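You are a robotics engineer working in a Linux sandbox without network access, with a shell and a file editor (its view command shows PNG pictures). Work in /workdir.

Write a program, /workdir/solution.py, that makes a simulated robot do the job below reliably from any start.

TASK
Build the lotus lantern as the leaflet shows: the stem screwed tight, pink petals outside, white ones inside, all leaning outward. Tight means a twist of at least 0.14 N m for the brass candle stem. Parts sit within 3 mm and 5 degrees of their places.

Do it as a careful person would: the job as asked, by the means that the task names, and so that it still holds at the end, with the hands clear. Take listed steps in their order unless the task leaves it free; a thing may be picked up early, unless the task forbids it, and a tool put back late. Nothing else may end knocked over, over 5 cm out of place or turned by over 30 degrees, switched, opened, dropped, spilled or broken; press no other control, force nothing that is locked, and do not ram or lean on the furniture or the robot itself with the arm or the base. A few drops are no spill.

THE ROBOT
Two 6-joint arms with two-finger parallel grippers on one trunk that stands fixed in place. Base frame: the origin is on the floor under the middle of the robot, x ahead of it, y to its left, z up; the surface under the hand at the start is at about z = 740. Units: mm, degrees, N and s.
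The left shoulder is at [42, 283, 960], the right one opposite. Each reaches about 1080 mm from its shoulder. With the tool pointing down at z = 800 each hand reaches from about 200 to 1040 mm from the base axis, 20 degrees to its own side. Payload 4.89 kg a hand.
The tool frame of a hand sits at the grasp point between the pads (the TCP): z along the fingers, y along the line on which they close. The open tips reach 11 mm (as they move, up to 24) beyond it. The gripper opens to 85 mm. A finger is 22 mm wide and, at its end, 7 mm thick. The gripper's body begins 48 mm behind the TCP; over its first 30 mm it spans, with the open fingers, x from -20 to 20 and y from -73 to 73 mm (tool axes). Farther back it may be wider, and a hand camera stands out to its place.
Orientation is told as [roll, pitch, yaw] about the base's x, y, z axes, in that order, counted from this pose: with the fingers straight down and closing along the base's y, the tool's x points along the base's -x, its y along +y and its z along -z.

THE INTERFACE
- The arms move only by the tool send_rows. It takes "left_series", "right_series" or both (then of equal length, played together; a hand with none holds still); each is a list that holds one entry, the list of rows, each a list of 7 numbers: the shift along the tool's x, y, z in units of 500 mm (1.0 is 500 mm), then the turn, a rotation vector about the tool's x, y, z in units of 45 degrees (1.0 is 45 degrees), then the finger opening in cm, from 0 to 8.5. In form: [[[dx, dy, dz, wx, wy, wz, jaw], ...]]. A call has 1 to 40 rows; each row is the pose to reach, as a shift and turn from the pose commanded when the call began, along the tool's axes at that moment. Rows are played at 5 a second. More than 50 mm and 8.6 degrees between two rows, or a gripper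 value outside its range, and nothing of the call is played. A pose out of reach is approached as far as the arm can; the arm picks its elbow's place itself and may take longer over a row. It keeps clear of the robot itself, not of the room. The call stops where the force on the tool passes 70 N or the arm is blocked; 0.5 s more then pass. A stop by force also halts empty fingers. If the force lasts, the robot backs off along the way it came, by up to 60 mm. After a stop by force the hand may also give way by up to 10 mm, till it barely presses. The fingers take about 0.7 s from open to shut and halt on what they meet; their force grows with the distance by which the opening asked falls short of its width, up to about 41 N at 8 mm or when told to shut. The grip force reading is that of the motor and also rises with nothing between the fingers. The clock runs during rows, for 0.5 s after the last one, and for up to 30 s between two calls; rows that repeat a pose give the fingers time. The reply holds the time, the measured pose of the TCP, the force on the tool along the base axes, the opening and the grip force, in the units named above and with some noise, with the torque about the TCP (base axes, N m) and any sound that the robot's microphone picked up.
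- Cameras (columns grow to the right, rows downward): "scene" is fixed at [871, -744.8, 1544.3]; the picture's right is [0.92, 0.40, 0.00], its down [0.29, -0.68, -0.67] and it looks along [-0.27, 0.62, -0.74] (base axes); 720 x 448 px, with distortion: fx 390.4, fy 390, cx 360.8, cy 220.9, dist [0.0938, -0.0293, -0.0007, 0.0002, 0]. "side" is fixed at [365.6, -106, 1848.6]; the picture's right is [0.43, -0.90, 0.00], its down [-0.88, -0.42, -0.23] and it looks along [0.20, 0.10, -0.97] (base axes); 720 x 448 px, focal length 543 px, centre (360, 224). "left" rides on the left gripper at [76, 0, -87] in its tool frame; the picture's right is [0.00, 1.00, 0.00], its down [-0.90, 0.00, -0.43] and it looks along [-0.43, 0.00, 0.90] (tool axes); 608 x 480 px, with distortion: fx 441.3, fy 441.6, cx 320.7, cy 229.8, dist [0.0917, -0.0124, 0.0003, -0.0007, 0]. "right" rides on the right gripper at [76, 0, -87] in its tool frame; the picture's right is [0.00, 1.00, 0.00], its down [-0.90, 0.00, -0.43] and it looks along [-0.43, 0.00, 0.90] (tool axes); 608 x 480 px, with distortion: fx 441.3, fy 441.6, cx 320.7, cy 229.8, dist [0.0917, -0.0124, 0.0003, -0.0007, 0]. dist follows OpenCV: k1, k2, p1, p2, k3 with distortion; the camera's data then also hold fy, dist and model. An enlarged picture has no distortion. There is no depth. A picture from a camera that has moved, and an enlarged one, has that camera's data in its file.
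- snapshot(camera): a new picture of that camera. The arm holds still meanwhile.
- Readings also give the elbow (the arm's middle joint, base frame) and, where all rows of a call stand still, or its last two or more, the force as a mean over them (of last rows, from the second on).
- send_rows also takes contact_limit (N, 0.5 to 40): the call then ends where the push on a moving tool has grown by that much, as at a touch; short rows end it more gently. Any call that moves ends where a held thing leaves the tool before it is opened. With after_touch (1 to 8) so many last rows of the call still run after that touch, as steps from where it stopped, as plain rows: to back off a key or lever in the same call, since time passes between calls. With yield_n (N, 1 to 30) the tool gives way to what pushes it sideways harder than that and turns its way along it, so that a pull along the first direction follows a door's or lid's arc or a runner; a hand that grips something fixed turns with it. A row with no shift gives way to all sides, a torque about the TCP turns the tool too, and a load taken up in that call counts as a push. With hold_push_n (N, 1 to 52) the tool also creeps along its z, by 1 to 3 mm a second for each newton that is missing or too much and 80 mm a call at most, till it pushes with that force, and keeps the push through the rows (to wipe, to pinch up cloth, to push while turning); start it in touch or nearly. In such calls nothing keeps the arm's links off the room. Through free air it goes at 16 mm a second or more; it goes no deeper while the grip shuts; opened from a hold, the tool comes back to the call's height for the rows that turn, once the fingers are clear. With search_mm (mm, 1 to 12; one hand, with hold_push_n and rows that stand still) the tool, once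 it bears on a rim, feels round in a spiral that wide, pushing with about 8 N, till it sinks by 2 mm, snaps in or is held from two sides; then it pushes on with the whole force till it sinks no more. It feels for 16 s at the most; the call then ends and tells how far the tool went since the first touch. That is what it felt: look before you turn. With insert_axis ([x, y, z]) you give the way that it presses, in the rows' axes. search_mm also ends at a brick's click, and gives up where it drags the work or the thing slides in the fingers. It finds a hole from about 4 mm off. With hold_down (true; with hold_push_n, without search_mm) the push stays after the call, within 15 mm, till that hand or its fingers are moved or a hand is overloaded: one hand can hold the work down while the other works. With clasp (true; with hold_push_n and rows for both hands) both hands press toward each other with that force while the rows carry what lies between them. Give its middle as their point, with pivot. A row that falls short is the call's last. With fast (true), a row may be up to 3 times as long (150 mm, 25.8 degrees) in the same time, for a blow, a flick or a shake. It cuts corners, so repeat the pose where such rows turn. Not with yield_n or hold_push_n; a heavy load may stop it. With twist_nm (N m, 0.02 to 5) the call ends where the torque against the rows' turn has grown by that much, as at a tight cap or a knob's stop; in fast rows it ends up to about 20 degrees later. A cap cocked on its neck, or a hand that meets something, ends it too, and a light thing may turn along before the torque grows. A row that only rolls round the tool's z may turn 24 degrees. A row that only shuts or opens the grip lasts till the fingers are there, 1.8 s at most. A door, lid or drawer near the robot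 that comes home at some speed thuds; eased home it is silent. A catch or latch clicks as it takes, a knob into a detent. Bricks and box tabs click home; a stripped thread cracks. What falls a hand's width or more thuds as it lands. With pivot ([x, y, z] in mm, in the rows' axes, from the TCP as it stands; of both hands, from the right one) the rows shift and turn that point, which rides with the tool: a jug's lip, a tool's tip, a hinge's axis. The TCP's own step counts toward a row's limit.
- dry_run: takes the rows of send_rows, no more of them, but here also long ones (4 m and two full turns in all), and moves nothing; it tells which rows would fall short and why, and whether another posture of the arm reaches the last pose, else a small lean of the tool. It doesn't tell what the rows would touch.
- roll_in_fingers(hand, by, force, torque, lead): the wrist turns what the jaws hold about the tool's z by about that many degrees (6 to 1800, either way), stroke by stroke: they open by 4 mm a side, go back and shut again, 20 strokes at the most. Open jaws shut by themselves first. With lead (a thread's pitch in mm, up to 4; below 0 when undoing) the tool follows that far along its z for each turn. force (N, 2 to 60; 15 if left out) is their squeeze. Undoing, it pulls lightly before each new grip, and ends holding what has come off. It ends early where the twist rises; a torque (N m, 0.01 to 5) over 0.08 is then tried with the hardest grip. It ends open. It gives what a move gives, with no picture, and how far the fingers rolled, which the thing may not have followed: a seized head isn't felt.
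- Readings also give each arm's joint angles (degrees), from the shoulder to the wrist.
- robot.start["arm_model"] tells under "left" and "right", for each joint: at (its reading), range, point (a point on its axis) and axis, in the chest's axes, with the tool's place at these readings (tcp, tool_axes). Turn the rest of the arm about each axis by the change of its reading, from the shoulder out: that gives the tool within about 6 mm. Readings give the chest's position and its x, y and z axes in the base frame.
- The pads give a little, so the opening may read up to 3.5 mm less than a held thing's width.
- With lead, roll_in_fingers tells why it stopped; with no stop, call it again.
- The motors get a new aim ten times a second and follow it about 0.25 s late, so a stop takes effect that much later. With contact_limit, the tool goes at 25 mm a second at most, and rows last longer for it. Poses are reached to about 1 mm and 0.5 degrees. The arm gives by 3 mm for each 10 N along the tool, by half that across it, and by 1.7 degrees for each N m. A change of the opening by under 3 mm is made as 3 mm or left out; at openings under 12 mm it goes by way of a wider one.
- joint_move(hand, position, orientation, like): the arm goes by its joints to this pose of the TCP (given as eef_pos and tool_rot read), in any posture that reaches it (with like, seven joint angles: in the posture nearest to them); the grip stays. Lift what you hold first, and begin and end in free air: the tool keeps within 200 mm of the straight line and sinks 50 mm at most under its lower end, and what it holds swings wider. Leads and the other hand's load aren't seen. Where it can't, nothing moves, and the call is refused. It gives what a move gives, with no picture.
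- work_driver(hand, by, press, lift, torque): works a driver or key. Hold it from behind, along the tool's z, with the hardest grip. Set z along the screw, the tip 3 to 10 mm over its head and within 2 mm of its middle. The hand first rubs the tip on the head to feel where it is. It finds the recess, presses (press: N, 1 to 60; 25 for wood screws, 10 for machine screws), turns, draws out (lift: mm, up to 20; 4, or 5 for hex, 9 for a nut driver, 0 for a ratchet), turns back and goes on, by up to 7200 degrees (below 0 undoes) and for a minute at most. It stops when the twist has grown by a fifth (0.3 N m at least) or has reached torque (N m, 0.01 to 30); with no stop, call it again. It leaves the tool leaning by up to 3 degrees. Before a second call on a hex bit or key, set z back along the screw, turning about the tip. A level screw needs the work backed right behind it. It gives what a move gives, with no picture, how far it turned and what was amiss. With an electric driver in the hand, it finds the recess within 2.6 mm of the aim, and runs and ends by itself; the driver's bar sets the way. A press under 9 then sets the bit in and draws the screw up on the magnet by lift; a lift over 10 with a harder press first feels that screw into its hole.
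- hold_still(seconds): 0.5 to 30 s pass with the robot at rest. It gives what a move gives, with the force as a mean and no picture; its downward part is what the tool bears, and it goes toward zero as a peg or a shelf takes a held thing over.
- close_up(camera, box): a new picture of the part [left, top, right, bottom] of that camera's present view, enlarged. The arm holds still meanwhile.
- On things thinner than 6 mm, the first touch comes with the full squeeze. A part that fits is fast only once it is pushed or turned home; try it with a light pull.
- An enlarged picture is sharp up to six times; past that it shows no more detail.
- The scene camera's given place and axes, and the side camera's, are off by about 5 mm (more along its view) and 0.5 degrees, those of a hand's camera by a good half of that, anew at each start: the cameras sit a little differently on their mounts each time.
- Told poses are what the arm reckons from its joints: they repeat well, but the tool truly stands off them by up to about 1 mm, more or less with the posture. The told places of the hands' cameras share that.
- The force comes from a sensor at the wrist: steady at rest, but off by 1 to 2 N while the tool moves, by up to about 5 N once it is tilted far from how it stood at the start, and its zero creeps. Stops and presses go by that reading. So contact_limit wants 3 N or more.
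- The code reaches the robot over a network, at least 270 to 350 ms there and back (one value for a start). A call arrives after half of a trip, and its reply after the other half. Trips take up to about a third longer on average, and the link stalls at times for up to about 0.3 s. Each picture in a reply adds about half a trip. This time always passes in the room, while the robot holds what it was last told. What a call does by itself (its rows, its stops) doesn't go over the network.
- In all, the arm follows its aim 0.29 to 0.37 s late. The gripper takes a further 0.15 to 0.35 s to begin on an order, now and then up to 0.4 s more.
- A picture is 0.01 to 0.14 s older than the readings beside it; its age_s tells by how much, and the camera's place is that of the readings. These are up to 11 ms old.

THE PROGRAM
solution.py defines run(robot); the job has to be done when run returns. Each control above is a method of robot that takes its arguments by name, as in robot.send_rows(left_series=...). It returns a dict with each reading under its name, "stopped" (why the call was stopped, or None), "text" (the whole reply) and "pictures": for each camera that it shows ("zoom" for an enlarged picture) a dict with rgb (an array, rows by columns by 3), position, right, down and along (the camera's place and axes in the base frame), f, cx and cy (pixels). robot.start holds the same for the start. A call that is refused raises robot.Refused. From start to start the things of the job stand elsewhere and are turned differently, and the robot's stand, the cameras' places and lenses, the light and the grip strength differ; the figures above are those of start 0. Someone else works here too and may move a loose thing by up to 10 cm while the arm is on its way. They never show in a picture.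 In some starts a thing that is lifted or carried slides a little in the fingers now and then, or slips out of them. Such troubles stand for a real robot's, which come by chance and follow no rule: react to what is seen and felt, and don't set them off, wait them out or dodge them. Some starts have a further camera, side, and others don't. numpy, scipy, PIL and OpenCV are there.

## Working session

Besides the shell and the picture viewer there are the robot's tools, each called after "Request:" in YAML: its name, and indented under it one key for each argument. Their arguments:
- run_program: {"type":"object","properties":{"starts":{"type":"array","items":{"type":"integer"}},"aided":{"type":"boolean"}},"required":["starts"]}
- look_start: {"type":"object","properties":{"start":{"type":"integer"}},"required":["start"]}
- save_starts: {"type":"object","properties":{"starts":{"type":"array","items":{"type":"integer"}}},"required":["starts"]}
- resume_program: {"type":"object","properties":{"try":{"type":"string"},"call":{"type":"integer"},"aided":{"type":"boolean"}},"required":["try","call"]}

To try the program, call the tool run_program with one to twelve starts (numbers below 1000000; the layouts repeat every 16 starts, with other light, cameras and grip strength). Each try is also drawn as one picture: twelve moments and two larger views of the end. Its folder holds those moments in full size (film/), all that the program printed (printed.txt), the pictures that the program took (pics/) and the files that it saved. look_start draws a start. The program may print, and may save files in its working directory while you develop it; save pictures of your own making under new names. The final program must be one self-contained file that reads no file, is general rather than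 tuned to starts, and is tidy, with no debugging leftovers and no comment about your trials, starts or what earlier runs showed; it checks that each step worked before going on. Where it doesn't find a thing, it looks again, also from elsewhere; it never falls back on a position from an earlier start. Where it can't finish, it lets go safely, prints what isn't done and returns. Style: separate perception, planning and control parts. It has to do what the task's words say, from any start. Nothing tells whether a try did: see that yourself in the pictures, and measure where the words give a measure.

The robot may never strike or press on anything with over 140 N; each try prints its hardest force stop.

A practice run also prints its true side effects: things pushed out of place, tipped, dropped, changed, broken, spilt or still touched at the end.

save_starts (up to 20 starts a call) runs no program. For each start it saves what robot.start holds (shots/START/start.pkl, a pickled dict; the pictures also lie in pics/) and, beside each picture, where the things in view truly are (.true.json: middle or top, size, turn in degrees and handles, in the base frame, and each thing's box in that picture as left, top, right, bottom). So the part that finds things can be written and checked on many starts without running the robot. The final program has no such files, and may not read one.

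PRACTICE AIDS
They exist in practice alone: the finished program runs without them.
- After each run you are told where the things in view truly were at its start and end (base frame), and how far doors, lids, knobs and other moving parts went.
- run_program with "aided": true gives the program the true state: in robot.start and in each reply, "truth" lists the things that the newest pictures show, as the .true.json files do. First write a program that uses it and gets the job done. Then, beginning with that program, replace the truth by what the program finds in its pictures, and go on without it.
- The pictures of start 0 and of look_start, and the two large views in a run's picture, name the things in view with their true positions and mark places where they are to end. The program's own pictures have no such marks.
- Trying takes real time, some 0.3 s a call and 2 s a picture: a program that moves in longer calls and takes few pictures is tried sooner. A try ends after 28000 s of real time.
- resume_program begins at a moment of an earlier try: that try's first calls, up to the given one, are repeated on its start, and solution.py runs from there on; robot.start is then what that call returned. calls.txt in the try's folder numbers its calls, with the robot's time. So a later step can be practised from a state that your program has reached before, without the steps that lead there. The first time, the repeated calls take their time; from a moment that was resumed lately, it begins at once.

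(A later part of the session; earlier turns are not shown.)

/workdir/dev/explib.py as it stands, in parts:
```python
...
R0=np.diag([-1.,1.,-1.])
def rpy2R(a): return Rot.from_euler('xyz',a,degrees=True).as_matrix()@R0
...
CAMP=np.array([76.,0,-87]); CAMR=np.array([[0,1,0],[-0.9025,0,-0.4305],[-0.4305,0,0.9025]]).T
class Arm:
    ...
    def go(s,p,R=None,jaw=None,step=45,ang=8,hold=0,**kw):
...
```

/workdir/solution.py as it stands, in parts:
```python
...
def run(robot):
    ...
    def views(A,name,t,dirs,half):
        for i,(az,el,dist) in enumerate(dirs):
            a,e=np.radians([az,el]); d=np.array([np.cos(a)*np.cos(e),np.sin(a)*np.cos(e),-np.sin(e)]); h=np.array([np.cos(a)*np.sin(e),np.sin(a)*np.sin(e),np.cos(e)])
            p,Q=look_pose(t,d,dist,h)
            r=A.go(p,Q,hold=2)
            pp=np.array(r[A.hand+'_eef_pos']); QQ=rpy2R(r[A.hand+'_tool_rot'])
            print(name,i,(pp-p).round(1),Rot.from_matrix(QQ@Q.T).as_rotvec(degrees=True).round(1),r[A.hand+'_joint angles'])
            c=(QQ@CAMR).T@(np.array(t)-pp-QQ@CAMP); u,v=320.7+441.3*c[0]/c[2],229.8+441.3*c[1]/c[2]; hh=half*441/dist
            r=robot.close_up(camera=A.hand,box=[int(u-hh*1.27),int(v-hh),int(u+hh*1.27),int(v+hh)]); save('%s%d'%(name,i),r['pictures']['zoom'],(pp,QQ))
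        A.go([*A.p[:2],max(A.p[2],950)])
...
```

View /workdir/v/a.png

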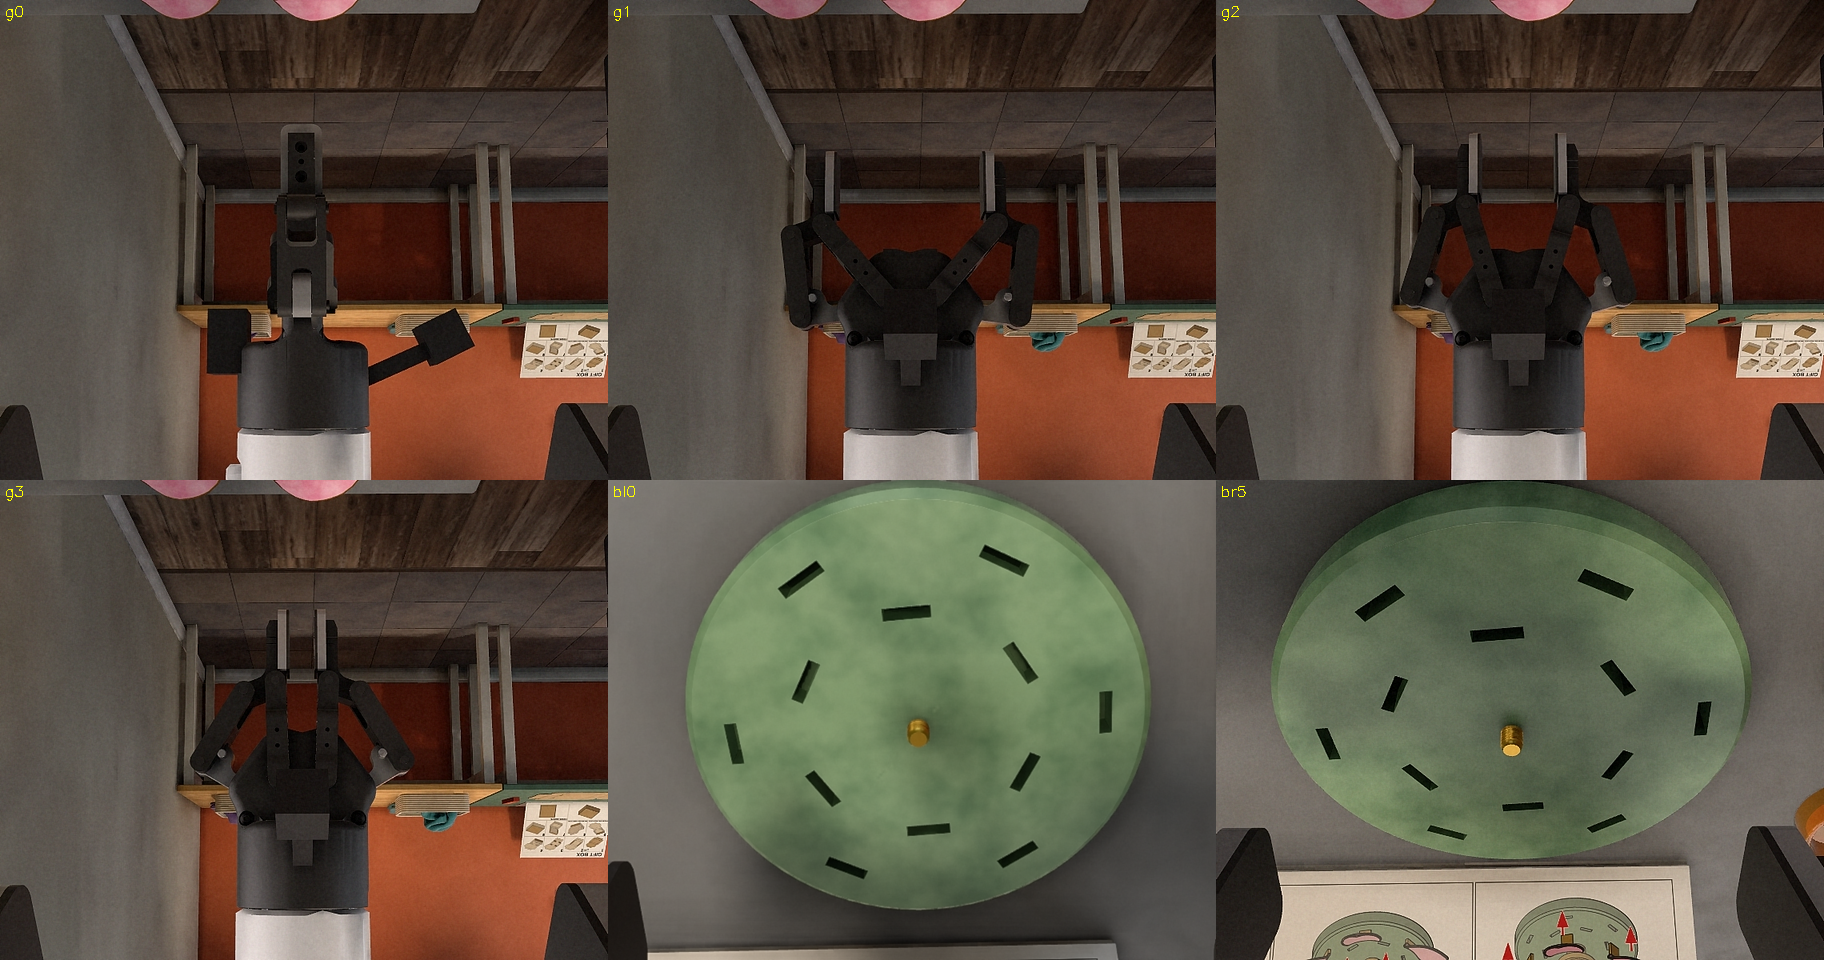

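```bash
cd /workdir; cut -c1-330 runs/005_start0/printed.txt | grep -v "^left_\|^chest"; cat > dev/basefit.py <<'EOF'
import sys,pickle,numpy as np,cv2
sys.path.insert(0,'dev')
from explib import *
from scipy.optimize import least_squares
from scipy.ndimage import map_coordinates, gaussian_filter1d
np.set_printoptions(precision=2,suppress=True,linewidth=150)
def nrm(v): return v/np.linalg.norm(v,axis=-1,keepdims=True)
def search(B,uv,n,L):
    s=np.arange(-L-2,L+2.01,.5)
    q=uv[:,None]+s[None,:,None]*n[:,None]
    prof=map_coordinates(B,[q[...,1],q[...,0]],order=1,mode='nearest')
    g=gaussian_filter1d(prof,1.5,axis=1,order=1)*2
    sc=g*np.exp(-(s/L)**2*.5); sc[:,:4]=-1e9; sc[:,-4:]=-1e9
    i=sc.argmax(1); j=np.arange(len(i)); a,b,c=g[j,i-1],g[j,i],g[j,i+1]
    d=np.clip(.5*(a-c)/np.minimum(a-2*b+c,-1e-6),-1,1)
    return s[i]+d*.5,b
def model(g):
    ro,ri,a,b=g; P=[];D=[]
    for k in range(12):
        t=np.radians(30*k); u=np.array([np.cos(t),np.sin(t),0]); v=np.array([-u[1],u[0],0]); c=u*(ri if k%2 else ro)
        for s in (1,-1):
            for f in np.linspace(-.8,.8,7): P.append(c+s*u*b/2+v*f*a/2); D.append(s*u)
            for f in (-.4,0,.4): P.append(c+s*v*a/2+u*f*b/2); D.append(s*v)
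    return np.array(P),np.array(D)
for hand in 'lr':
    pics=[pickle.load(open('runs/005_start0/b%s%d.pkl'%(hand,i),'rb')) for i in range(10)]
    n=len(pics)
    x=np.r_[69,45.5,16.7,5,703,-14,760,96,np.zeros(6+6*n)]
    def proj(x,i,full=False):
        pic=pics[i][0]; he=x[8:14]; dv=x[14+6*i:20+6*i]
        Rc=np.c_[pic['right'],pic['down'],pic['along']]; pc=pic['position']+Rc@he[:3]+dv[:3]; Rc=Rot.from_rotvec(dv[3:],degrees=True).as_matrix()@Rc@Rot.from_rotvec(he[3:],degrees=True).as_matrix()
        R=Rot.from_euler('z',x[7],degrees=True).as_matrix(); P,D=model(x[:4])
        pr=lambda P:(lambda c:c[:,:2]/c[:,2:]*pic['f']+[pic['cx'],pic['cy']])((P@R.T+x[4:7]-pc)@Rc)
        uv=pr(P)
        return (uv,nrm(pr(P+.1*D)-uv)) if full else uv
    for L in [16,12,8,5,3,3,2]:
        meas=[]
        for i in range(n):
            uv,nn=proj(x,i,True); d,g=search(pics[i][0]['rgb'][...,1].astype(float),uv,nn,L); meas.append((uv+nn*d[:,None],nn,g>8))
        def res(x):
            out=[]
            for i,(q,nn,ok) in enumerate(meas):
                e=((proj(x,i)-q)*nn).sum(1)[ok]; s=max(.3,L/6); out.append(np.sign(e)*np.sqrt(2*np.log1p((e/s)**2/2))*s/.4)
            dv=x[14:].reshape(-1,6)
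            return np.concatenate(out+[dv[:,:3].ravel()/.3,dv[:,3:].ravel()/.05,(x[:4]-[69,45.5,16.7,5])*(30 if L>5 else .1)])
        x=least_squares(res,x,max_nfev=4).x
    e=np.concatenate([((proj(x,i)-q)*nn).sum(1)[ok] for i,(q,nn,ok) in enumerate(meas)])
    print(hand,np.median(np.abs(e)),x[:8],'he',x[8:14]); print(x[14:].reshape(-1,6).T)
    for pic,(pp,QQ) in pics[:3]:
        print(QQ.T@(pic['position']-pp),(QQ.T@np.c_[pic['right'],pic['down'],pic['along']]).T.ravel()*100)
EOF
python3 dev/basefit.py
```

```text
bl 0 [-0.2  0.1  0.2] [ 0. -0.  0.] [25.8, 35.5, 0.0, 72.4, 107.8, 90.0, 25.8]
bl 1 [-0.3  0.2  0.4] [-0.1  0.1 -0.1] [27.9, 43.9, 0.0, 57.8, 101.7, 89.9, 97.8]
bl 2 [-0.3  0.9 -0.3] [-0.1  0.1 -0. ] [25.0, 50.5, 0.0, 46.1, 96.5, 89.9, 165.0]
bl 3 [-0.4  0.1  0.7] [ 0.1 -0.  -0.2] [18.6, 42.3, 0.0, 69.9, 111.7, 74.6, 88.4]
bl 4 [-0.1  0.3 -0.1] [ 0.1 -0.   0.3] [20.8, 67.7, 0.0, 9.3, 54.9, 81.8, 19.5]
bl 5 [ 0.  -0.2  0.2] [-0.2  0.1 -0.1] [29.5, 34.0, 0.0, 93.8, 145.0, 99.3, 28.0]
bl 6 [-0.4 -0.1  0.1] [ 0.  -0.1 -0. ] [22.6, 41.0, 0.0, 71.4, 112.5, 90.1, -47.4]
bl 7 [-0.   0.1  0.2] [-0.1  0.   0.1] [20.5, 44.2, 0.0, 57.5, 101.7, 89.9, -119.4]
bl 8 [-0.7  0.3 -0.1] [ 0.1 -0.2 -0. ] [15.9, 32.2, 0.0, 89.6, 130.6, 78.4, -53.3]
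bl 9 [-0.1  0.2  0.3] [-0.1 -0.   0.2] [24.3, 44.9, 0.0, 70.1, 115.0, 89.9, 24.5]
br 0 [-0.2  0.3 -0.5] [ 0. -0.  0.] [23.8, 33.3, 0.0, 76.0, 109.3, 90.0, 23.8]
br 1 [0.3 0.  0. ] [-0.2  0.1 -0.1] [19.0, 33.8, 0.0, 75.1, 108.8, 90.2, -51.0]
br 2 [-0.4 -0.  -0.2] [-0.3  0.1  0.1] [18.7, 42.2, 0.0, 60.9, 102.9, 90.2, -121.5]
br 3 [-0.6  0.2 -0.4] [ 0.  -0.  -0.1] [26.0, 50.4, 0.0, 52.3, 91.4, 100.6, -42.9]
br 4 [-0.5  0.1 -0.7] [0.2 0.1 0.1] [19.1, 61.2, 0.0, 22.4, 61.2, 82.4, 17.4]
br 5 [ 0.1  0.  -0.2] [-0.2  0.1  0.1] [27.4, 32.2, 0.0, 97.1, 146.6, 98.8, 25.8]
br 6 [-0.1  0.2 -0.3] [-0.   0.1  0. ] [24.2, 42.9, 0.0, 68.1, 110.9, 90.0, 94.2]
br 7 [-0.  -0.1  0. ] [-0.  0. -0.] [23.3, 47.8, 0.0, 51.0, 98.8, 90.0, 163.3]
br 8 [-0.4  0.2 -0.2] [-0.3 -0.1  0.1] [32.0, 47.4, 0.0, 59.5, 103.8, 104.4, 102.3]
br 9 [-0.4 -0.3  0.1] [-0.2 -0.1 -0.1] [22.5, 42.9, 0.0, 73.8, 116.7, 90.2, 22.5]
[ 560.3 -300.  1000. ] [559.9, -299.8, 1000.3] [-0.2, -0.1, -0.1] 80.5
[ 560.6 -300.  1000. ] [561.0, -299.6, 1000.2] [-0.2, -0.1, -0.1] 81.5
[ 560.6 -299.7 1000. ] [560.9, -299.6, 1000.1] [-0.2, -0.1, -0.1] 82.6
[ 560.3 -299.7 1000. ] [561.0, -299.6, 1000.2] [-0.2, -0.1, -0.1] 83.7
[ 560.3 -299.7  999.5] [560.9, -299.6, 1000.1] [-0.2, -0.1, -0.1] 84.7
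[ 560.3 -300.7  999.5] [560.3, -300.8, 1000.2] [-0.2, -0.1, -0.1] 85.8
[ 560.3 -300.7  999.5] [560.3, -300.8, 1000.2] [-0.2, -0.1, -0.1] 86.9
STOP stopped in row 9 (right hand): the force on the tool changed by as much as was asked; the commanded pose now lies on the row's line, as far along as the tool got 6.006662967072486
85 time_s: 125.8 stopped in row 9 (right hand): the force on the tool changed by as much as was asked; the commanded pose now lies on the row's line, as far along as the tool got [680.2, -519.8, 751.0] [0.3, 0.2, 0.8] 85.0
[680.2, -519.8, 751.0] [-0.2, 0.5, 0.9]
[ 680.2 -519.8  761. ] [680.2, -519.7, 760.3] [-0.1, 0.7, -0.5]
STOP stopped in row 6 (right hand): the force on the tool changed by as much as was asked; the commanded pose now lies on the row's line, as far along as the tool got 14.808443537387669
56 time_s: 133.0 stopped in row 6 (right hand): the force on the tool changed by as much as was asked; the commanded pose now lies on the row's line, as far along as the tool got [679.7, -520.4, 759.8] [-0.3, 0.3, 1.2] 56.6
[679.7, -520.4, 759.8] [-0.1, -0.1, 0.6]
[ 679.7 -520.4  769.8] [679.6, -520.2, 769.8] [-0.1, 0.4, 0.1]
STOP stopped in row 5 (right hand): the force on the tool changed by as much as was asked; the commanded pose now lies on the row's line, as far along as the tool got 18.902380802428013
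25 time_s: 139.9 stopped in row 5 (right hand): the force on the tool changed by as much as was asked; the commanded pose now lies on the row's line, as far along as the tool got [680.0, -519.7, 763.9] [0.1, 0.7, 0.2] 25.4
[680.1, -519.8, 763.9] [0.2, 0.4, -0.3]
[ 680.1 -519.8  773.9] [680.1, -519.6, 774.4] [-0.6, -0.1, 0.1]
STOP stopped in row 5 (right hand): the force on the tool changed by as much as was asked; the commanded pose now lies on the row's line, as far along as the tool got 18.90105817143578
0 time_s: 147.0 stopped in row 5 (right hand): the force on the tool changed by as much as was asked; the commanded pose now lies on the row's line, as far along as the tool got [680.2, -520.0, 763.9] [-0.1, 0.9, 0.3] 0.0
[680.3, -520.0, 763.9] [0.0, 0.6, 0.5]
[ 680.3 -520.   773.9] [680.1, -520.1, 774.4] [0.0, -0.2, 0.1]
time_s: 149.4
right_eef_pos: [680.1, -520.1, 774.4]
right_tool_rot: [0.1, -0.2, -0.4]
right_ft_force: [0.0, -0.2, 0.1]
right_ft_torque: [0.03, -0.01, -0.02]
right_width: 0.0
right_grip_force: 31.1
right_joint angles: [-21.5, 35.7, 0.0, 101.8, 137.6, 89.9, -21.1]
right_elbow: [293.0, -504.9, 1304.9]
right joints allow a turn about the tool's z of: [190.0, -150.0]
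every row is in reach
every row is in reach
{'stopped': None, 'text': "right hand would fall short: row 7 (row 7: the arm would meet the robot's body; short by 35.0 mm and 5.0 degrees; another posture of the arm reaches the last pose)", 'right hand would fall short': "row 7 (row 7: the arm would meet the robot's body; short by 35.0 mm and 5.0 degrees; another posture of t
l 0.06573890556229042 [ 67.89  43.93  16.51   4.34 703.12 -13.92 763.19  95.63] he [-3.04 -1.45  3.37 -0.18  0.16 -0.11]
[[-0.   -0.08  0.03 -0.09  0.04  0.02  0.04  0.01  0.03 -0.01]
 [-0.1  -0.06  0.06  0.01 -0.03  0.06 -0.05  0.07  0.06 -0.03]
 [-0.04 -0.15  0.06 -0.1   0.06  0.08 -0.02 -0.08  0.21 -0.02]
 [ 0.01 -0.    0.01  0.03 -0.01 -0.   -0.01 -0.    0.   -0.  ]
 [ 0.02 -0.    0.01 -0.01 -0.    0.02  0.   -0.    0.    0.01]
 [-0.01  0.   -0.02 -0.01 -0.01  0.01  0.01  0.01  0.01  0.  ]]
[ 76.1   0.5 -86.2] [  0.11 100.     0.05 -90.27   0.13 -43.04 -43.04   0.01  90.27]
[ 75.69  -0.02 -85.87] [  0.01 100.     0.   -90.26  -0.   -43.04 -43.05   0.    90.27]
[ 76.42  -0.4  -86.  ] [  0.09 100.    -0.04 -90.27   0.07 -43.02 -43.02   0.07  90.28]
r 0.06522164794543858 [ 68.09  44.06  16.67   4.47 703.82 -15.09 763.17  95.57] he [1.93 0.33 2.07 0.14 0.03 0.23]
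[[-0.09  0.03  0.07 -0.17  0.12  0.06  0.02 -0.    0.03 -0.06]
 [ 0.03 -0.07  0.17  0.    0.1  -0.04 -0.04 -0.04 -0.05 -0.06]
 [ 0.04 -0.08  0.03  0.12  0.01 -0.14  0.06  0.01 -0.05 -0.01]
 [ 0.02  0.01  0.02  0.03  0.01  0.01 -0.02  0.    0.02 -0.  ]
 [ 0.01  0.01 -0.    0.01 -0.01  0.02  0.03  0.02  0.03  0.01]
 [-0.01 -0.01 -0.   -0.04 -0.01  0.03  0.01  0.    0.    0.01]]
[ 75.5  -0.7 -86.1] [  0.08 100.     0.02 -90.25   0.09 -43.07 -43.07   0.02  90.25]
[ 76.3   -0.66 -86.13] [  0.14 100.     0.07 -90.27   0.17 -43.03 -43.03  -0.01  90.26]
[ 77.36   0.03 -85.97] [  0.11 100.     0.08 -90.27   0.15 -43.02 -43.03  -0.03  90.28]
```

```bash
cd /workdir; cat > dev/e4.py <<'EOF'
def run(robot):
    s=robot.start
    np.set_printoptions(precision=2,suppress=True,linewidth=150)
    L=Arm(robot,'left',s); R=Arm(robot,'right',s)
    R.go([500,-450,1050])
    L.go([650,0,900],R0)
    def rep(r,tag=''):
        print(tag,L.p,np.array(r['left_eef_pos'])-L.p,r['left_tool_rot'],r['left_joint angles'])
    for ax in range(3):
        d=np.eye(3)[ax]*.25
        for k in range(14): rep(L.go(L.p+d*(1 if k<9 else -1)),'s%d'%ax)
    for k in range(8):
        L.go(np.array([650,0,900])+[[0,0,5],[0,0,5],[0,0,5],[0,0,20],[5,0,0],[-5,0,0],[0,5,0],[0,-5,0]][k]); rep(L.go([650,0,900]),'rep')
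    for k in range(3): rep(L.go([650,0,900],hold=5),'hold')
    for k in range(6): rep(L.go(L.p-[0,0,1]),'down')
    for k in range(4): rep(L.go(L.p-[0,0,2],step=.5,contact_limit=4),'downcl')
    r=robot.close_up(camera='left',box=[100,100,300,300]); print([k for k in r if k!='truth'], r['pictures']['zoom']['rgb'].shape)
    r=robot.snapshot(camera='left'); print([k for k in r if k!='truth'])
EOF
cat dev/explib.py dev/e4.py > solution.py
```

```text
(no output)
```

Request:
run_program:
  starts: [0]
  aided: true

```text
start 0: the program ran to its end; ended at 86 s after 75 calls; force stops 0; side effects: none; picture: runs/006_start0/film.png
truly, at the start (base frame, mm): lantern base middle [703.0, -14.0, 756.0], turned 96.0 degrees; amber glass liner middle [779.0, 142.0, 748.0], turned 57.0 degrees; tall tealight middle [456.0, -327.0, 750.0], turned -15.0 degrees; pink petal middle [661.0, 338.0, 752.0], turned 120.0 degrees; pink petal middle [821.0, 291.0, 742.0], turned -153.0 degrees; pink petal middle [445.0, 22.0, 742.0], turned -72.0 degrees; pink petal middle [466.0, 183.0, 742.0], turned -22.0 degrees; pink petal middle [449.0, 302.0, 742.0], turned 119.0 degrees; pink petal middle [547.0, 342.0, 752.0], turned 118.0 degrees; white petal middle [537.0, 11.0, 746.0], turned -92.0 degrees; white petal middle [467.0, -433.0, 746.0], turned 84.0 degrees; white petal middle [577.0, -534.0, 746.0], turned 105.0 degrees; white petal middle [767.0, -272.0, 746.0], turned 170.0 degrees; white petal middle [514.0, -105.0, 746.0], turned 7.0 degrees; white petal middle [653.0, -176.0, 746.0], turned 152.0 degrees; brass candle stem middle [451.0, -251.0, 758.0], turned -130.0 degrees
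truly, at the end (base frame, mm): lantern base middle [703.0, -14.0, 756.0], turned 96.0 degrees; amber glass liner middle [779.0, 142.0, 748.0], turned 57.0 degrees; tall tealight middle [456.0, -327.0, 750.0], turned -15.0 degrees; pink petal middle [661.0, 338.0, 752.0], turned 120.0 degrees; pink petal middle [821.0, 291.0, 742.0], turned -153.0 degrees; pink petal middle [445.0, 22.0, 742.0], turned -72.0 degrees; pink petal middle [466.0, 183.0, 742.0], turned -22.0 degrees; pink petal middle [449.0, 302.0, 742.0], turned 119.0 degrees; pink petal middle [547.0, 342.0, 752.0], turned 118.0 degrees; white petal middle [537.0, 11.0, 746.0], turned -92.0 degrees; white petal middle [467.0, -433.0, 746.0], turned 84.0 degrees; white petal middle [577.0, -534.0, 746.0], turned 105.0 degrees; white petal middle [767.0, -272.0, 746.0], turned 170.0 degrees; white petal middle [514.0, -105.0, 746.0], turned 7.0 degrees; white petal middle [653.0, -176.0, 746.0], turned 152.0 degrees; brass candle stem middle [451.0, -251.0, 758.0], turned -130.0 degrees
0, 24.7]
s2 [651.    1.  901.5] [-0.3 -0.3 -0.2] [0.0, 0.0, 0.0] [24.7, 36.6, 0.0, 77.2, 113.8, 90.0, 24.7]
s2 [651.     1.   901.25] [-0.3  -0.3  -0.05] [0.0, 0.0, 0.0] [24.7, 36.6, 0.0, 77.2, 113.8, 90.0, 24.7]
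s2 [651.   1. 901.] [-0.3 -0.3  0.2] [0.0, 0.0, 0.0] [24.7, 36.6, 0.0, 77.2, 113.8, 90.0, 24.7]
rep [650.   0. 900.] [ 0.   0.2 -0.2] [0.0, 0.0, 0.0] [24.8, 36.6, 0.0, 77.4, 114.0, 90.0, 24.8]
rep [650.   0. 900.] [-0.1  0.2 -0.5] [0.0, 0.0, 0.0] [24.8, 36.6, 0.0, 77.4, 114.0, 90.0, 24.8]
rep [650.   0. 900.] [0.  0.3 0.4] [0.0, 0.0, 0.0] [24.8, 36.6, 0.0, 77.4, 113.9, 90.0, 24.8]
rep [650.   0. 900.] [-0.2 -0.1  0. ] [0.0, 0.0, 0.0] [24.8, 36.6, 0.0, 77.3, 113.9, 90.0, 24.8]
rep [650.   0. 900.] [ 0.2 -0.4 -0.3] [0.0, 0.0, 0.0] [24.8, 36.7, 0.0, 77.3, 114.0, 90.0, 24.8]
rep [650.   0. 900.] [ 0.  -0.1 -0.2] [0.0, 0.0, 0.0] [24.8, 36.6, 0.0, 77.3, 114.0, 90.0, 24.8]
rep [650.   0. 900.] [ 0.2  0.3 -0.2] [0.0, 0.0, 0.0] [24.8, 36.6, 0.0, 77.4, 114.0, 90.0, 24.8]
rep [650.   0. 900.] [ 0.1 -0.4 -0.3] [0.0, 0.0, 0.0] [24.8, 36.6, 0.0, 77.4, 114.0, 90.0, 24.8]
hold [650.   0. 900.] [ 0.  -0.5 -0.3] [0.0, 0.0, 0.0] [24.8, 36.6, 0.0, 77.3, 114.0, 90.0, 24.8]
hold [650.   0. 900.] [ 0.  -0.5 -0.3] [0.0, 0.0, 0.0] [24.8, 36.6, 0.0, 77.3, 114.0, 90.0, 24.8]
hold [650.   0. 900.] [-0.1 -0.5 -0.3] [0.0, 0.0, 0.0] [24.8, 36.6, 0.0, 77.3, 114.0, 90.0, 24.8]
down [650.   0. 899.] [-0.2 -0.4 -0.3] [0.0, 0.0, 0.0] [24.8, 36.7, 0.0, 77.4, 114.1, 90.0, 24.8]
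down [650.   0. 898.] [-0.1 -0.4 -0.4] [0.0, 0.0, 0.0] [24.8, 36.8, 0.0, 77.5, 114.2, 90.0, 24.8]
down [650.   0. 897.] [ 0.  -0.6 -0.5] [0.0, 0.0, 0.0] [24.8, 36.8, 0.0, 77.5, 114.4, 90.0, 24.8]
down [650.   0. 896.] [-0.1 -0.5 -0.5] [0.0, 0.0, 0.0] [24.8, 36.9, 0.0, 77.6, 114.5, 90.0, 24.8]
down [650.   0. 895.] [ 0.1 -0.6 -0.4] [0.0, 0.0, 0.0] [24.8, 36.9, 0.0, 77.6, 114.6, 90.0, 24.8]
down [650.   0. 894.] [-0.2 -0.4 -0.5] [0.0, 0.0, 0.0] [24.8, 37.0, 0.0, 77.7, 114.7, 90.0, 24.8]
downcl [650.   0. 892.] [ 0.  -0.5 -0.4] [0.0, 0.0, 0.0] [24.8, 37.1, 0.0, 77.8, 114.9, 90.0, 24.8]
downcl [650.   0. 890.] [ 0.  -0.3 -0.2] [0.0, 0.0, 0.0] [24.8, 37.2, 0.0, 77.9, 115.2, 90.0, 24.8]
downcl [650.   0. 888.] [ 0.  -0.3 -0.3] [0.0, 0.0, 0.0] [24.8, 37.3, 0.0, 78.1, 115.4, 90.0, 24.8]
downcl [650.   0. 886.] [ 0.1 -0.3 -0.2] [0.0, 0.0, 0.0] [24.8, 37.4, 0.0, 78.2, 115.6, 90.0, 24.8]
['stopped', 'text', '2.42 times; it has an f, cx and cy of its own', 'pictures'] (480, 608, 3)
['stopped', 'text', 'taken', 'pictures']
```

```bash
cd /workdir/runs/006_start0; head -45 printed.txt | cut -c1-120
```

```text
s0 [650.25   0.   900.  ] [-0.35  0.1  -0.1 ] [0.0, 0.0, 0.0] [24.8, 36.6, 0.0, 77.4, 114.0, 90.0, 24.8]
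s0 [650.5   0.  900. ] [-0.6  0.1 -0.1] [0.0, 0.0, 0.0] [24.8, 36.6, 0.0, 77.4, 114.0, 90.0, 24.8]
s0 [650.75   0.   900.  ] [ 0.15  0.7  -0.1 ] [0.0, 0.0, 0.0] [24.7, 36.7, 0.0, 77.3, 113.9, 90.0, 24.7]
s0 [651.   0. 900.] [-0.1  0.7 -0.1] [0.0, 0.0, 0.0] [24.7, 36.7, 0.0, 77.3, 113.9, 90.0, 24.7]
s0 [651.25   0.   900.  ] [-0.35  0.7  -0.1 ] [0.0, 0.0, 0.0] [24.7, 36.7, 0.0, 77.3, 113.9, 90.0, 24.7]
s0 [651.5   0.  900. ] [-0.6  0.7 -0.1] [0.0, 0.0, 0.0] [24.7, 36.7, 0.0, 77.3, 113.9, 90.0, 24.7]
s0 [651.75   0.   900.  ] [-0.55 -0.6  -0.2 ] [0.0, 0.0, 0.0] [24.8, 36.8, 0.0, 77.1, 113.9, 90.0, 24.8]
s0 [652.   0. 900.] [-0.8 -0.6 -0.2] [0.0, 0.0, 0.0] [24.8, 36.8, 0.0, 77.1, 113.9, 90.0, 24.8]
s0 [652.25   0.   900.  ] [ 0.05  0.   -0.1 ] [0.0, 0.0, 0.0] [24.7, 36.8, 0.0, 77.0, 113.8, 90.0, 24.7]
s0 [652.   0. 900.] [ 0.2  0.  -0.1] [0.0, 0.0, 0.0] [24.7, 36.8, 0.0, 77.0, 113.8, 90.0, 24.7]
s0 [651.75   0.   900.  ] [-0.45 -0.1  -0.1 ] [0.0, 0.0, 0.0] [24.8, 36.8, 0.0, 77.1, 113.9, 90.0, 24.8]
s0 [651.5   0.  900. ] [-0.2 -0.1 -0.1] [0.0, 0.0, 0.0] [24.8, 36.8, 0.0, 77.1, 113.9, 90.0, 24.8]
s0 [651.25   0.   900.  ] [ 0.05 -0.1  -0.1 ] [0.0, 0.0, 0.0] [24.8, 36.8, 0.0, 77.1, 113.9, 90.0, 24.8]
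s0 [651.   0. 900.] [ 0.3 -0.1 -0.1] [0.0, 0.0, 0.0] [24.8, 36.8, 0.0, 77.1, 113.9, 90.0, 24.8]
s1 [651.     0.25 900.  ] [-0.1   0.55  0.  ] [0.0, 0.0, 0.0] [24.7, 36.6, 0.0, 77.3, 114.0, 90.0, 24.7]
s1 [651.    0.5 900. ] [-0.2  0.3  0. ] [0.0, 0.0, 0.0] [24.7, 36.7, 0.0, 77.3, 113.9, 90.0, 24.7]
s1 [651.     0.75 900.  ] [-0.2   0.05  0.  ] [0.0, 0.0, 0.0] [24.7, 36.7, 0.0, 77.3, 113.9, 90.0, 24.7]
s1 [651.   1. 900.] [-0.2 -0.2  0. ] [0.0, 0.0, 0.0] [24.7, 36.7, 0.0, 77.3, 113.9, 90.0, 24.7]
s1 [651.     1.25 900.  ] [-0.2  -0.45  0.  ] [0.0, 0.0, 0.0] [24.7, 36.7, 0.0, 77.3, 113.9, 90.0, 24.7]
s1 [651.    1.5 900. ] [-0.5  0.   0.1] [0.0, 0.0, 0.0] [24.6, 36.5, 0.0, 77.5, 114.0, 90.0, 24.7]
s1 [651.     1.75 900.  ] [-0.6  -0.25  0.1 ] [0.0, 0.0, 0.0] [24.6, 36.5, 0.0, 77.5, 114.0, 90.0, 24.7]
s1 [651.   2. 900.] [-0.6 -0.5  0.1] [0.0, 0.0, 0.0] [24.6, 36.5, 0.0, 77.5, 114.0, 90.0, 24.7]
s1 [651.     2.25 900.  ] [-0.6  -0.75  0.1 ] [0.0, 0.0, 0.0] [24.6, 36.5, 0.0, 77.5, 114.0, 90.0, 24.7]
s1 [651.   2. 900.] [-0.6 -0.5  0.1] [0.0, 0.0, 0.0] [24.6, 36.5, 0.0, 77.5, 114.0, 90.0, 24.7]
s1 [651.     1.75 900.  ] [-0.6  -0.25  0.1 ] [0.0, 0.0, 0.0] [24.6, 36.5, 0.0, 77.5, 114.0, 90.0, 24.7]
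s1 [651.    1.5 900. ] [-0.6  0.   0.1] [0.0, 0.0, 0.0] [24.6, 36.5, 0.0, 77.5, 114.0, 90.0, 24.7]
s1 [651.     1.25 900.  ] [-0.6   0.25  0.1 ] [0.0, 0.0, 0.0] [24.6, 36.5, 0.0, 77.5, 114.0, 90.0, 24.7]
s1 [651.   1. 900.] [-0.2 -0.5 -0.1] [0.0, 0.0, 0.0] [24.7, 36.7, 0.0, 77.3, 113.9, 90.0, 24.7]
s2 [651.     1.   900.25] [-0.2  -0.4  -0.35] [0.0, 0.0, 0.0] [24.7, 36.7, 0.0, 77.3, 113.9, 90.0, 24.7]
s2 [651.    1.  900.5] [-0.2 -0.4 -0.6] [0.0, 0.0, 0.0] [24.7, 36.7, 0.0, 77.3, 113.9, 90.0, 24.7]
s2 [651.     1.   900.75] [-0.2  -0.3   0.15] [0.0, 0.0, 0.0] [24.7, 36.6, 0.0, 77.2, 113.8, 90.0, 24.7]
s2 [651.   1. 901.] [-0.2 -0.3 -0.1] [0.0, 0.0, 0.0] [24.7, 36.6, 0.0, 77.2, 113.8, 90.0, 24.7]
s2 [651.     1.   901.25] [-0.2  -0.3  -0.35] [0.0, 0.0, 0.0] [24.7, 36.6, 0.0, 77.2, 113.8, 90.0, 24.7]
s2 [651.    1.  901.5] [-0.2 -0.3 -0.6] [0.0, 0.0, 0.0] [24.7, 36.6, 0.0, 77.2, 113.8, 90.0, 24.7]
s2 [651.     1.   901.75] [-0.2  -0.3  -0.85] [0.0, 0.0, 0.0] [24.7, 36.6, 0.0, 77.2, 113.8, 90.0, 24.7]
s2 [651.   1. 902.] [-0.3 -0.4 -0.2] [0.0, 0.0, 0.0] [24.7, 36.5, 0.0, 77.2, 113.7, 90.0, 24.7]
s2 [651.     1.   902.25] [-0.3  -0.4  -0.45] [0.0, 0.0, 0.0] [24.7, 36.5, 0.0, 77.2, 113.7, 90.0, 24.7]
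s2 [651.   1. 902.] [-0.3 -0.4 -0.2] [0.0, 0.0, 0.0] [24.7, 36.5, 0.0, 77.2, 113.7, 90.0, 24.7]
s2 [651.     1.   901.75] [-0.3  -0.4   0.05] [0.0, 0.0, 0.0] [24.7, 36.5, 0.0, 77.2, 113.7, 90.0, 24.7]
s2 [651.    1.  901.5] [-0.3 -0.3 -0.2] [0.0, 0.0, 0.0] [24.7, 36.6, 0.0, 77.2, 113.8, 90.0, 24.7]
s2 [651.     1.   901.25] [-0.3  -0.3  -0.05] [0.0, 0.0, 0.0] [24.7, 36.6, 0.0, 77.2, 113.8, 90.0, 24.7]
s2 [651.   1. 901.] [-0.3 -0.3  0.2] [0.0, 0.0, 0.0] [24.7, 36.6, 0.0, 77.2, 113.8, 90.0, 24.7]
rep [650.   0. 900.] [ 0.   0.2 -0.2] [0.0, 0.0, 0.0] [24.8, 36.6, 0.0, 77.4, 114.0, 90.0, 24.8]
rep [650.   0. 900.] [-0.1  0.2 -0.5] [0.0, 0.0, 0.0] [24.8, 36.6, 0.0, 77.4, 114.0, 90.0, 24.8]
rep [650.   0. 900.] [0.  0.3 0.4] [0.0, 0.0, 0.0] [24.8, 36.6, 0.0, 77.4, 113.9, 90.0, 24.8]
```

```bash
cd /workdir; cat > dev/e5.py <<'EOF'
def run(robot):
    s=robot.start
    L=Arm(robot,'left',s); R=Arm(robot,'right',s)
    out=[]
    for k,(x,b) in enumerate([(400,7),(540,12),(680,22)]):
        rows={}
        for A,y in ((L,230),(R,-330)):
            Q=rpy2R([0,25.5-b,0]); p=np.array([x,y,1280])-Q@CAMP
            rows[A.hand]=A.rows(p,Q,85); A.p=p; A.R=Q
        n=max(len(v) for v in rows.values())+1
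        r=robot.send_rows(**{h+'_series':[v+[v[-1]]*(n-len(v))] for h,v in rows.items()})
        for A in (L,R):
            q=robot.snapshot(camera=A.hand)
            out.append((A.hand,q['pictures'][A.hand],r[A.hand+'_eef_pos'],r[A.hand+'_tool_rot']))
    pickle.dump(out,open('survey.pkl','wb'))
EOF
cat dev/explib.py dev/e5.py > solution.py
```

```text
(no output)
```

Request:
run_program:
  starts: [17,18,22,23]
  aided: true

```text
start 17: the program ran to its end; ended at 9 s after 9 calls; force stops 0; side effects: none; picture: runs/007_start17/film.png
truly, at the start (base frame, mm): lantern base middle [667.0, -20.0, 756.0], turned 39.0 degrees; amber glass liner middle [760.0, 152.0, 748.0], turned -31.0 degrees; tall tealight middle [490.0, 14.0, 750.0], turned 20.0 degrees; pink petal middle [571.0, 356.0, 781.0], turned -90.0 degrees; pink petal middle [459.0, 183.0, 742.0], turned 166.0 degrees; pink petal middle [571.0, 184.0, 781.0], turned -90.0 degrees; pink petal middle [688.0, 420.0, 742.0], turned 54.0 degrees; pink petal middle [468.0, 352.0, 742.0], turned 117.0 degrees; pink petal middle [805.0, 365.0, 742.0], turned -53.0 degrees; white petal middle [666.0, -466.0, 746.0], turned -174.0 degrees; white petal middle [465.0, -248.0, 746.0], turned 162.0 degrees; white petal middle [520.0, -455.0, 746.0], turned 98.0 degrees; white petal middle [451.0, -344.0, 746.0], turned 71.0 degrees; white petal middle [467.0, -49.0, 746.0], turned 90.0 degrees; white petal middle [756.0, -366.0, 746.0], turned -136.0 degrees; brass candle stem middle [487.0, -133.0, 758.0], turned 154.0 degrees
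truly, at the end (base frame, mm): lantern base middle [667.0, -20.0, 756.0], turned 39.0 degrees; amber glass liner middle [760.0, 152.0, 748.0], turned -31.0 degrees; tall tealight middle [490.0, 14.0, 750.0], turned 20.0 degrees; pink petal middle [571.0, 356.0, 781.0], turned -90.0 degrees; pink petal middle [459.0, 183.0, 742.0], turned 166.0 degrees; pink petal middle [571.0, 184.0, 781.0], turned -90.0 degrees; pink petal middle [688.0, 420.0, 742.0], turned 54.0 degrees; pink petal middle [468.0, 352.0, 742.0], turned 117.0 degrees; pink petal middle [805.0, 365.0, 742.0], turned -53.0 degrees; white petal middle [666.0, -466.0, 746.0], turned -174.0 degrees; white petal middle [465.0, -248.0, 746.0], turned 162.0 degrees; white petal middle [520.0, -455.0, 746.0], turned 98.0 degrees; white petal middle [451.0, -344.0, 746.0], turned 71.0 degrees; white petal middle [467.0, -49.0, 746.0], turned 90.0 degrees; white petal middle [756.0, -366.0, 746.0], turned -136.0 degrees; brass candle stem middle [487.0, -133.0, 758.0], turned 154.0 degrees

start 18: the program ran to its end; ended at 9 s after 9 calls; force stops 0; side effects: none; picture: runs/007_start18/film.png
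truly, at the start (base frame, mm): lantern base middle [764.0, -13.0, 756.0], turned -89.0 degrees; amber glass liner middle [543.0, 60.0, 748.0], turned 171.0 degrees; tall tealight middle [601.0, -38.0, 750.0], turned 111.0 degrees; pink petal middle [623.0, 377.0, 752.0], turned -157.0 degrees; pink petal middle [727.0, 279.0, 752.0], turned 75.0 degrees; pink petal middle [607.0, 198.0, 781.0], turned -91.0 degrees; pink petal middle [864.0, 396.0, 742.0], turned 30.0 degrees; pink petal middle [498.0, 186.0, 742.0], turned -138.0 degrees; pink petal middle [796.0, 142.0, 742.0], turned 130.0 degrees; white petal middle [873.0, -243.0, 746.0], turned 2.0 degrees; white petal middle [547.0, -261.0, 754.0], turned 113.0 degrees; white petal middle [464.0, -80.0, 745.0], turned -116.0 degrees; white petal middle [811.0, -121.0, 755.0], turned -154.0 degrees; white petal middle [638.0, -161.0, 752.0], turned -17.0 degrees; white petal middle [684.0, -467.0, 746.0], turned -134.0 degrees; brass candle stem middle [461.0, -332.0, 758.0], turned -156.0 degrees
truly, at the end (base frame, mm): lantern base middle [764.0, -13.0, 756.0], turned -89.0 degrees; amber glass liner middle [543.0, 60.0, 748.0], turned 171.0 degrees; tall tealight middle [601.0, -38.0, 750.0], turned 111.0 degrees; pink petal middle [623.0, 377.0, 752.0], turned -157.0 degrees; pink petal middle [727.0, 279.0, 752.0], turned 75.0 degrees; pink petal middle [607.0, 198.0, 781.0], turned -91.0 degrees; pink petal middle [864.0, 396.0, 742.0], turned 30.0 degrees; pink petal middle [498.0, 186.0, 742.0], turned -138.0 degrees; pink petal middle [796.0, 142.0, 742.0], turned 130.0 degrees; white petal middle [873.0, -243.0, 746.0], turned 2.0 degrees; white petal middle [547.0, -261.0, 754.0], turned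 113.0 degrees; white petal middle [464.0, -80.0, 745.0], turned -116.0 degrees; white petal middle [811.0, -121.0, 755.0], turned -154.0 degrees; white petal middle [638.0, -161.0, 752.0], turned -17.0 degrees; white petal middle [684.0, -467.0, 746.0], turned -134.0 degrees; brass candle stem middle [461.0, -332.0, 758.0], turned -156.0 degrees

start 22: the program ran to its end; ended at 9 s after 9 calls; force stops 0; side effects: none; picture: runs/007_start22/film.png
truly, at the start (base frame, mm): lantern base middle [556.0, -104.0, 756.0], turned 99.0 degrees; amber glass liner middle [392.0, -7.0, 748.0], turned 107.0 degrees; tall tealight middle [383.0, -97.0, 750.0], turned 8.0 degrees; pink petal middle [573.0, 324.0, 752.0], turned -161.0 degrees; pink petal middle [410.0, 327.0, 752.0], turned -133.0 degrees; pink petal middle [402.0, 138.0, 752.0], turned -69.0 degrees; pink petal middle [360.0, 231.0, 742.0], turned -101.0 degrees; pink petal middle [717.0, 259.0, 742.0], turned 26.0 degrees; pink petal middle [632.0, 55.0, 742.0], turned -39.0 degrees; white petal middle [543.0, 57.0, 746.0], turned 13.0 degrees; white petal middle [327.0, -358.0, 746.0], turned 89.0 degrees; white petal middle [578.0, -502.0, 746.0], turned -92.0 degrees; white petal middle [321.0, -308.0, 746.0], turned -25.0 degrees; white petal middle [384.0, -488.0, 746.0], turned -148.0 degrees; white petal middle [389.0, -343.0, 746.0], turned 177.0 degrees; brass candle stem middle [387.0, -178.0, 758.0], turned 80.0 degrees
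truly, at the end (base frame, mm): lantern base middle [556.0, -104.0, 756.0], turned 99.0 degrees; amber glass liner middle [392.0, -7.0, 748.0], turned 107.0 degrees; tall tealight middle [383.0, -97.0, 750.0], turned 8.0 degrees; pink petal middle [573.0, 324.0, 752.0], turned -161.0 degrees; pink petal middle [410.0, 327.0, 752.0], turned -133.0 degrees; pink petal middle [402.0, 138.0, 752.0], turned -69.0 degrees; pink petal middle [360.0, 231.0, 742.0], turned -101.0 degrees; pink petal middle [717.0, 259.0, 742.0], turned 26.0 degrees; pink petal middle [632.0, 55.0, 742.0], turned -39.0 degrees; white petal middle [543.0, 57.0, 746.0], turned 13.0 degrees; white petal middle [327.0, -358.0, 746.0], turned 89.0 degrees; white petal middle [578.0, -502.0, 746.0], turned -92.0 degrees; white petal middle [321.0, -308.0, 746.0], turned -25.0 degrees; white petal middle [384.0, -488.0, 746.0], turned -148.0 degrees; white petal middle [389.0, -343.0, 746.0], turned 177.0 degrees; brass candle stem middle [387.0, -178.0, 758.0], turned 80.0 degrees

start 23: the program ran to its end; ended at 10 s after 9 calls; force stops 0; side effects: none; picture: runs/007_start23/film.png
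truly, at the start (base frame, mm): lantern base middle [547.0, 35.0, 756.0], turned -90.0 degrees; amber glass liner middle [415.0, 103.0, 748.0], turned 93.0 degrees; tall tealight middle [354.0, 37.0, 750.0], turned -100.0 degrees; pink petal middle [527.0, 457.0, 742.0], turned 79.0 degrees; pink petal middle [365.0, 317.0, 742.0], turned -43.0 degrees; pink petal middle [506.0, 192.0, 752.0], turned -44.0 degrees; pink petal middle [674.0, 434.0, 742.0], turned -19.0 degrees; pink petal middle [649.0, 295.0, 742.0], turned 157.0 degrees; pink petal middle [627.0, 193.0, 742.0], turned -179.0 degrees; white petal middle [537.0, -420.0, 746.0], turned -122.0 degrees; white petal middle [316.0, -133.0, 746.0], turned 176.0 degrees; white petal middle [364.0, -155.0, 746.0], turned -102.0 degrees; white petal middle [363.0, -298.0, 746.0], turned 153.0 degrees; white petal middle [338.0, -233.0, 746.0], turned 113.0 degrees; white petal middle [632.0, -128.0, 746.0], turned -1.0 degrees; brass candle stem middle [392.0, -58.0, 758.0], turned -6.0 degrees
truly, at the end (base frame, mm): lantern base middle [547.0, 35.0, 756.0], turned -90.0 degrees; amber glass liner middle [415.0, 103.0, 748.0], turned 93.0 degrees; tall tealight middle [354.0, 37.0, 750.0], turned -100.0 degrees; pink petal middle [527.0, 457.0, 742.0], turned 79.0 degrees; pink petal middle [365.0, 317.0, 742.0], turned -43.0 degrees; pink petal middle [506.0, 192.0, 752.0], turned -44.0 degrees; pink petal middle [674.0, 434.0, 742.0], turned -19.0 degrees; pink petal middle [649.0, 295.0, 742.0], turned 157.0 degrees; pink petal middle [627.0, 193.0, 742.0], turned -179.0 degrees; white petal middle [537.0, -420.0, 746.0], turned -122.0 degrees; white petal middle [316.0, -133.0, 746.0], turned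 176.0 degrees; white petal middle [364.0, -155.0, 746.0], turned -102.0 degrees; white petal middle [363.0, -298.0, 746.0], turned 153.0 degrees; white petal middle [338.0, -233.0, 746.0], turned 113.0 degrees; white petal middle [632.0, -128.0, 746.0], turned -1.0 degrees; brass candle stem middle [392.0, -58.0, 758.0], turned -6.0 degrees
```

```bash
cd /workdir/runs/; ls -la --time-style=full-iso . */survey.pkl; df -h /workdir | tail -1
```

```text
-rw-r--r--  1 agent agent 5256505 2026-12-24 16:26:43.201158878 +0000 007_start17/survey.pkl
-rw-r--r--  1 agent agent 5256505 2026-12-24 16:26:42.549158907 +0000 007_start18/survey.pkl
-rw-r--r--  1 agent agent 5256505 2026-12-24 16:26:48.734466536 +0000 007_start22/survey.pkl
-rw-r--r--  1 agent agent 5256505 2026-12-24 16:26:44.805590687 +0000 007_start23/survey.pkl

.:
total 44
drwxr-xr-x 11 agent agent 4096 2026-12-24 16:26:28.393159543 +0000 .
drwxr-xr-x  8 agent agent 4096 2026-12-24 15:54:18.349246219 +0000 ..
drwxr-xr-x  4 agent agent 4096 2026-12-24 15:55:19.725243462 +0000 002_start0
drwxr-xr-x  4 agent agent 4096 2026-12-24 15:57:12.285238407 +0000 003_start3
drwxr-xr-x  4 agent agent 4096 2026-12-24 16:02:50.361223225 +0000 004_start3
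drwxr-xr-x  4 agent agent 4096 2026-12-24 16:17:26.209183891 +0000 005_start0
drwxr-xr-x  4 agent agent 4096 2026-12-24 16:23:35.945167287 +0000 006_start0
drwxr-xr-x  4 agent agent 4096 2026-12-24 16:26:52.153158476 +0000 007_start17
drwxr-xr-x  4 agent agent 4096 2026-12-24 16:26:51.929158486 +0000 007_start18
drwxr-xr-x  4 agent agent 4096 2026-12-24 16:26:57.653158229 +0000 007_start22
drwxr-xr-x  4 agent agent 4096 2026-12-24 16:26:53.493158415 +0000 007_start23
/dev/vda        252G  1.7G   80G   3% /
```

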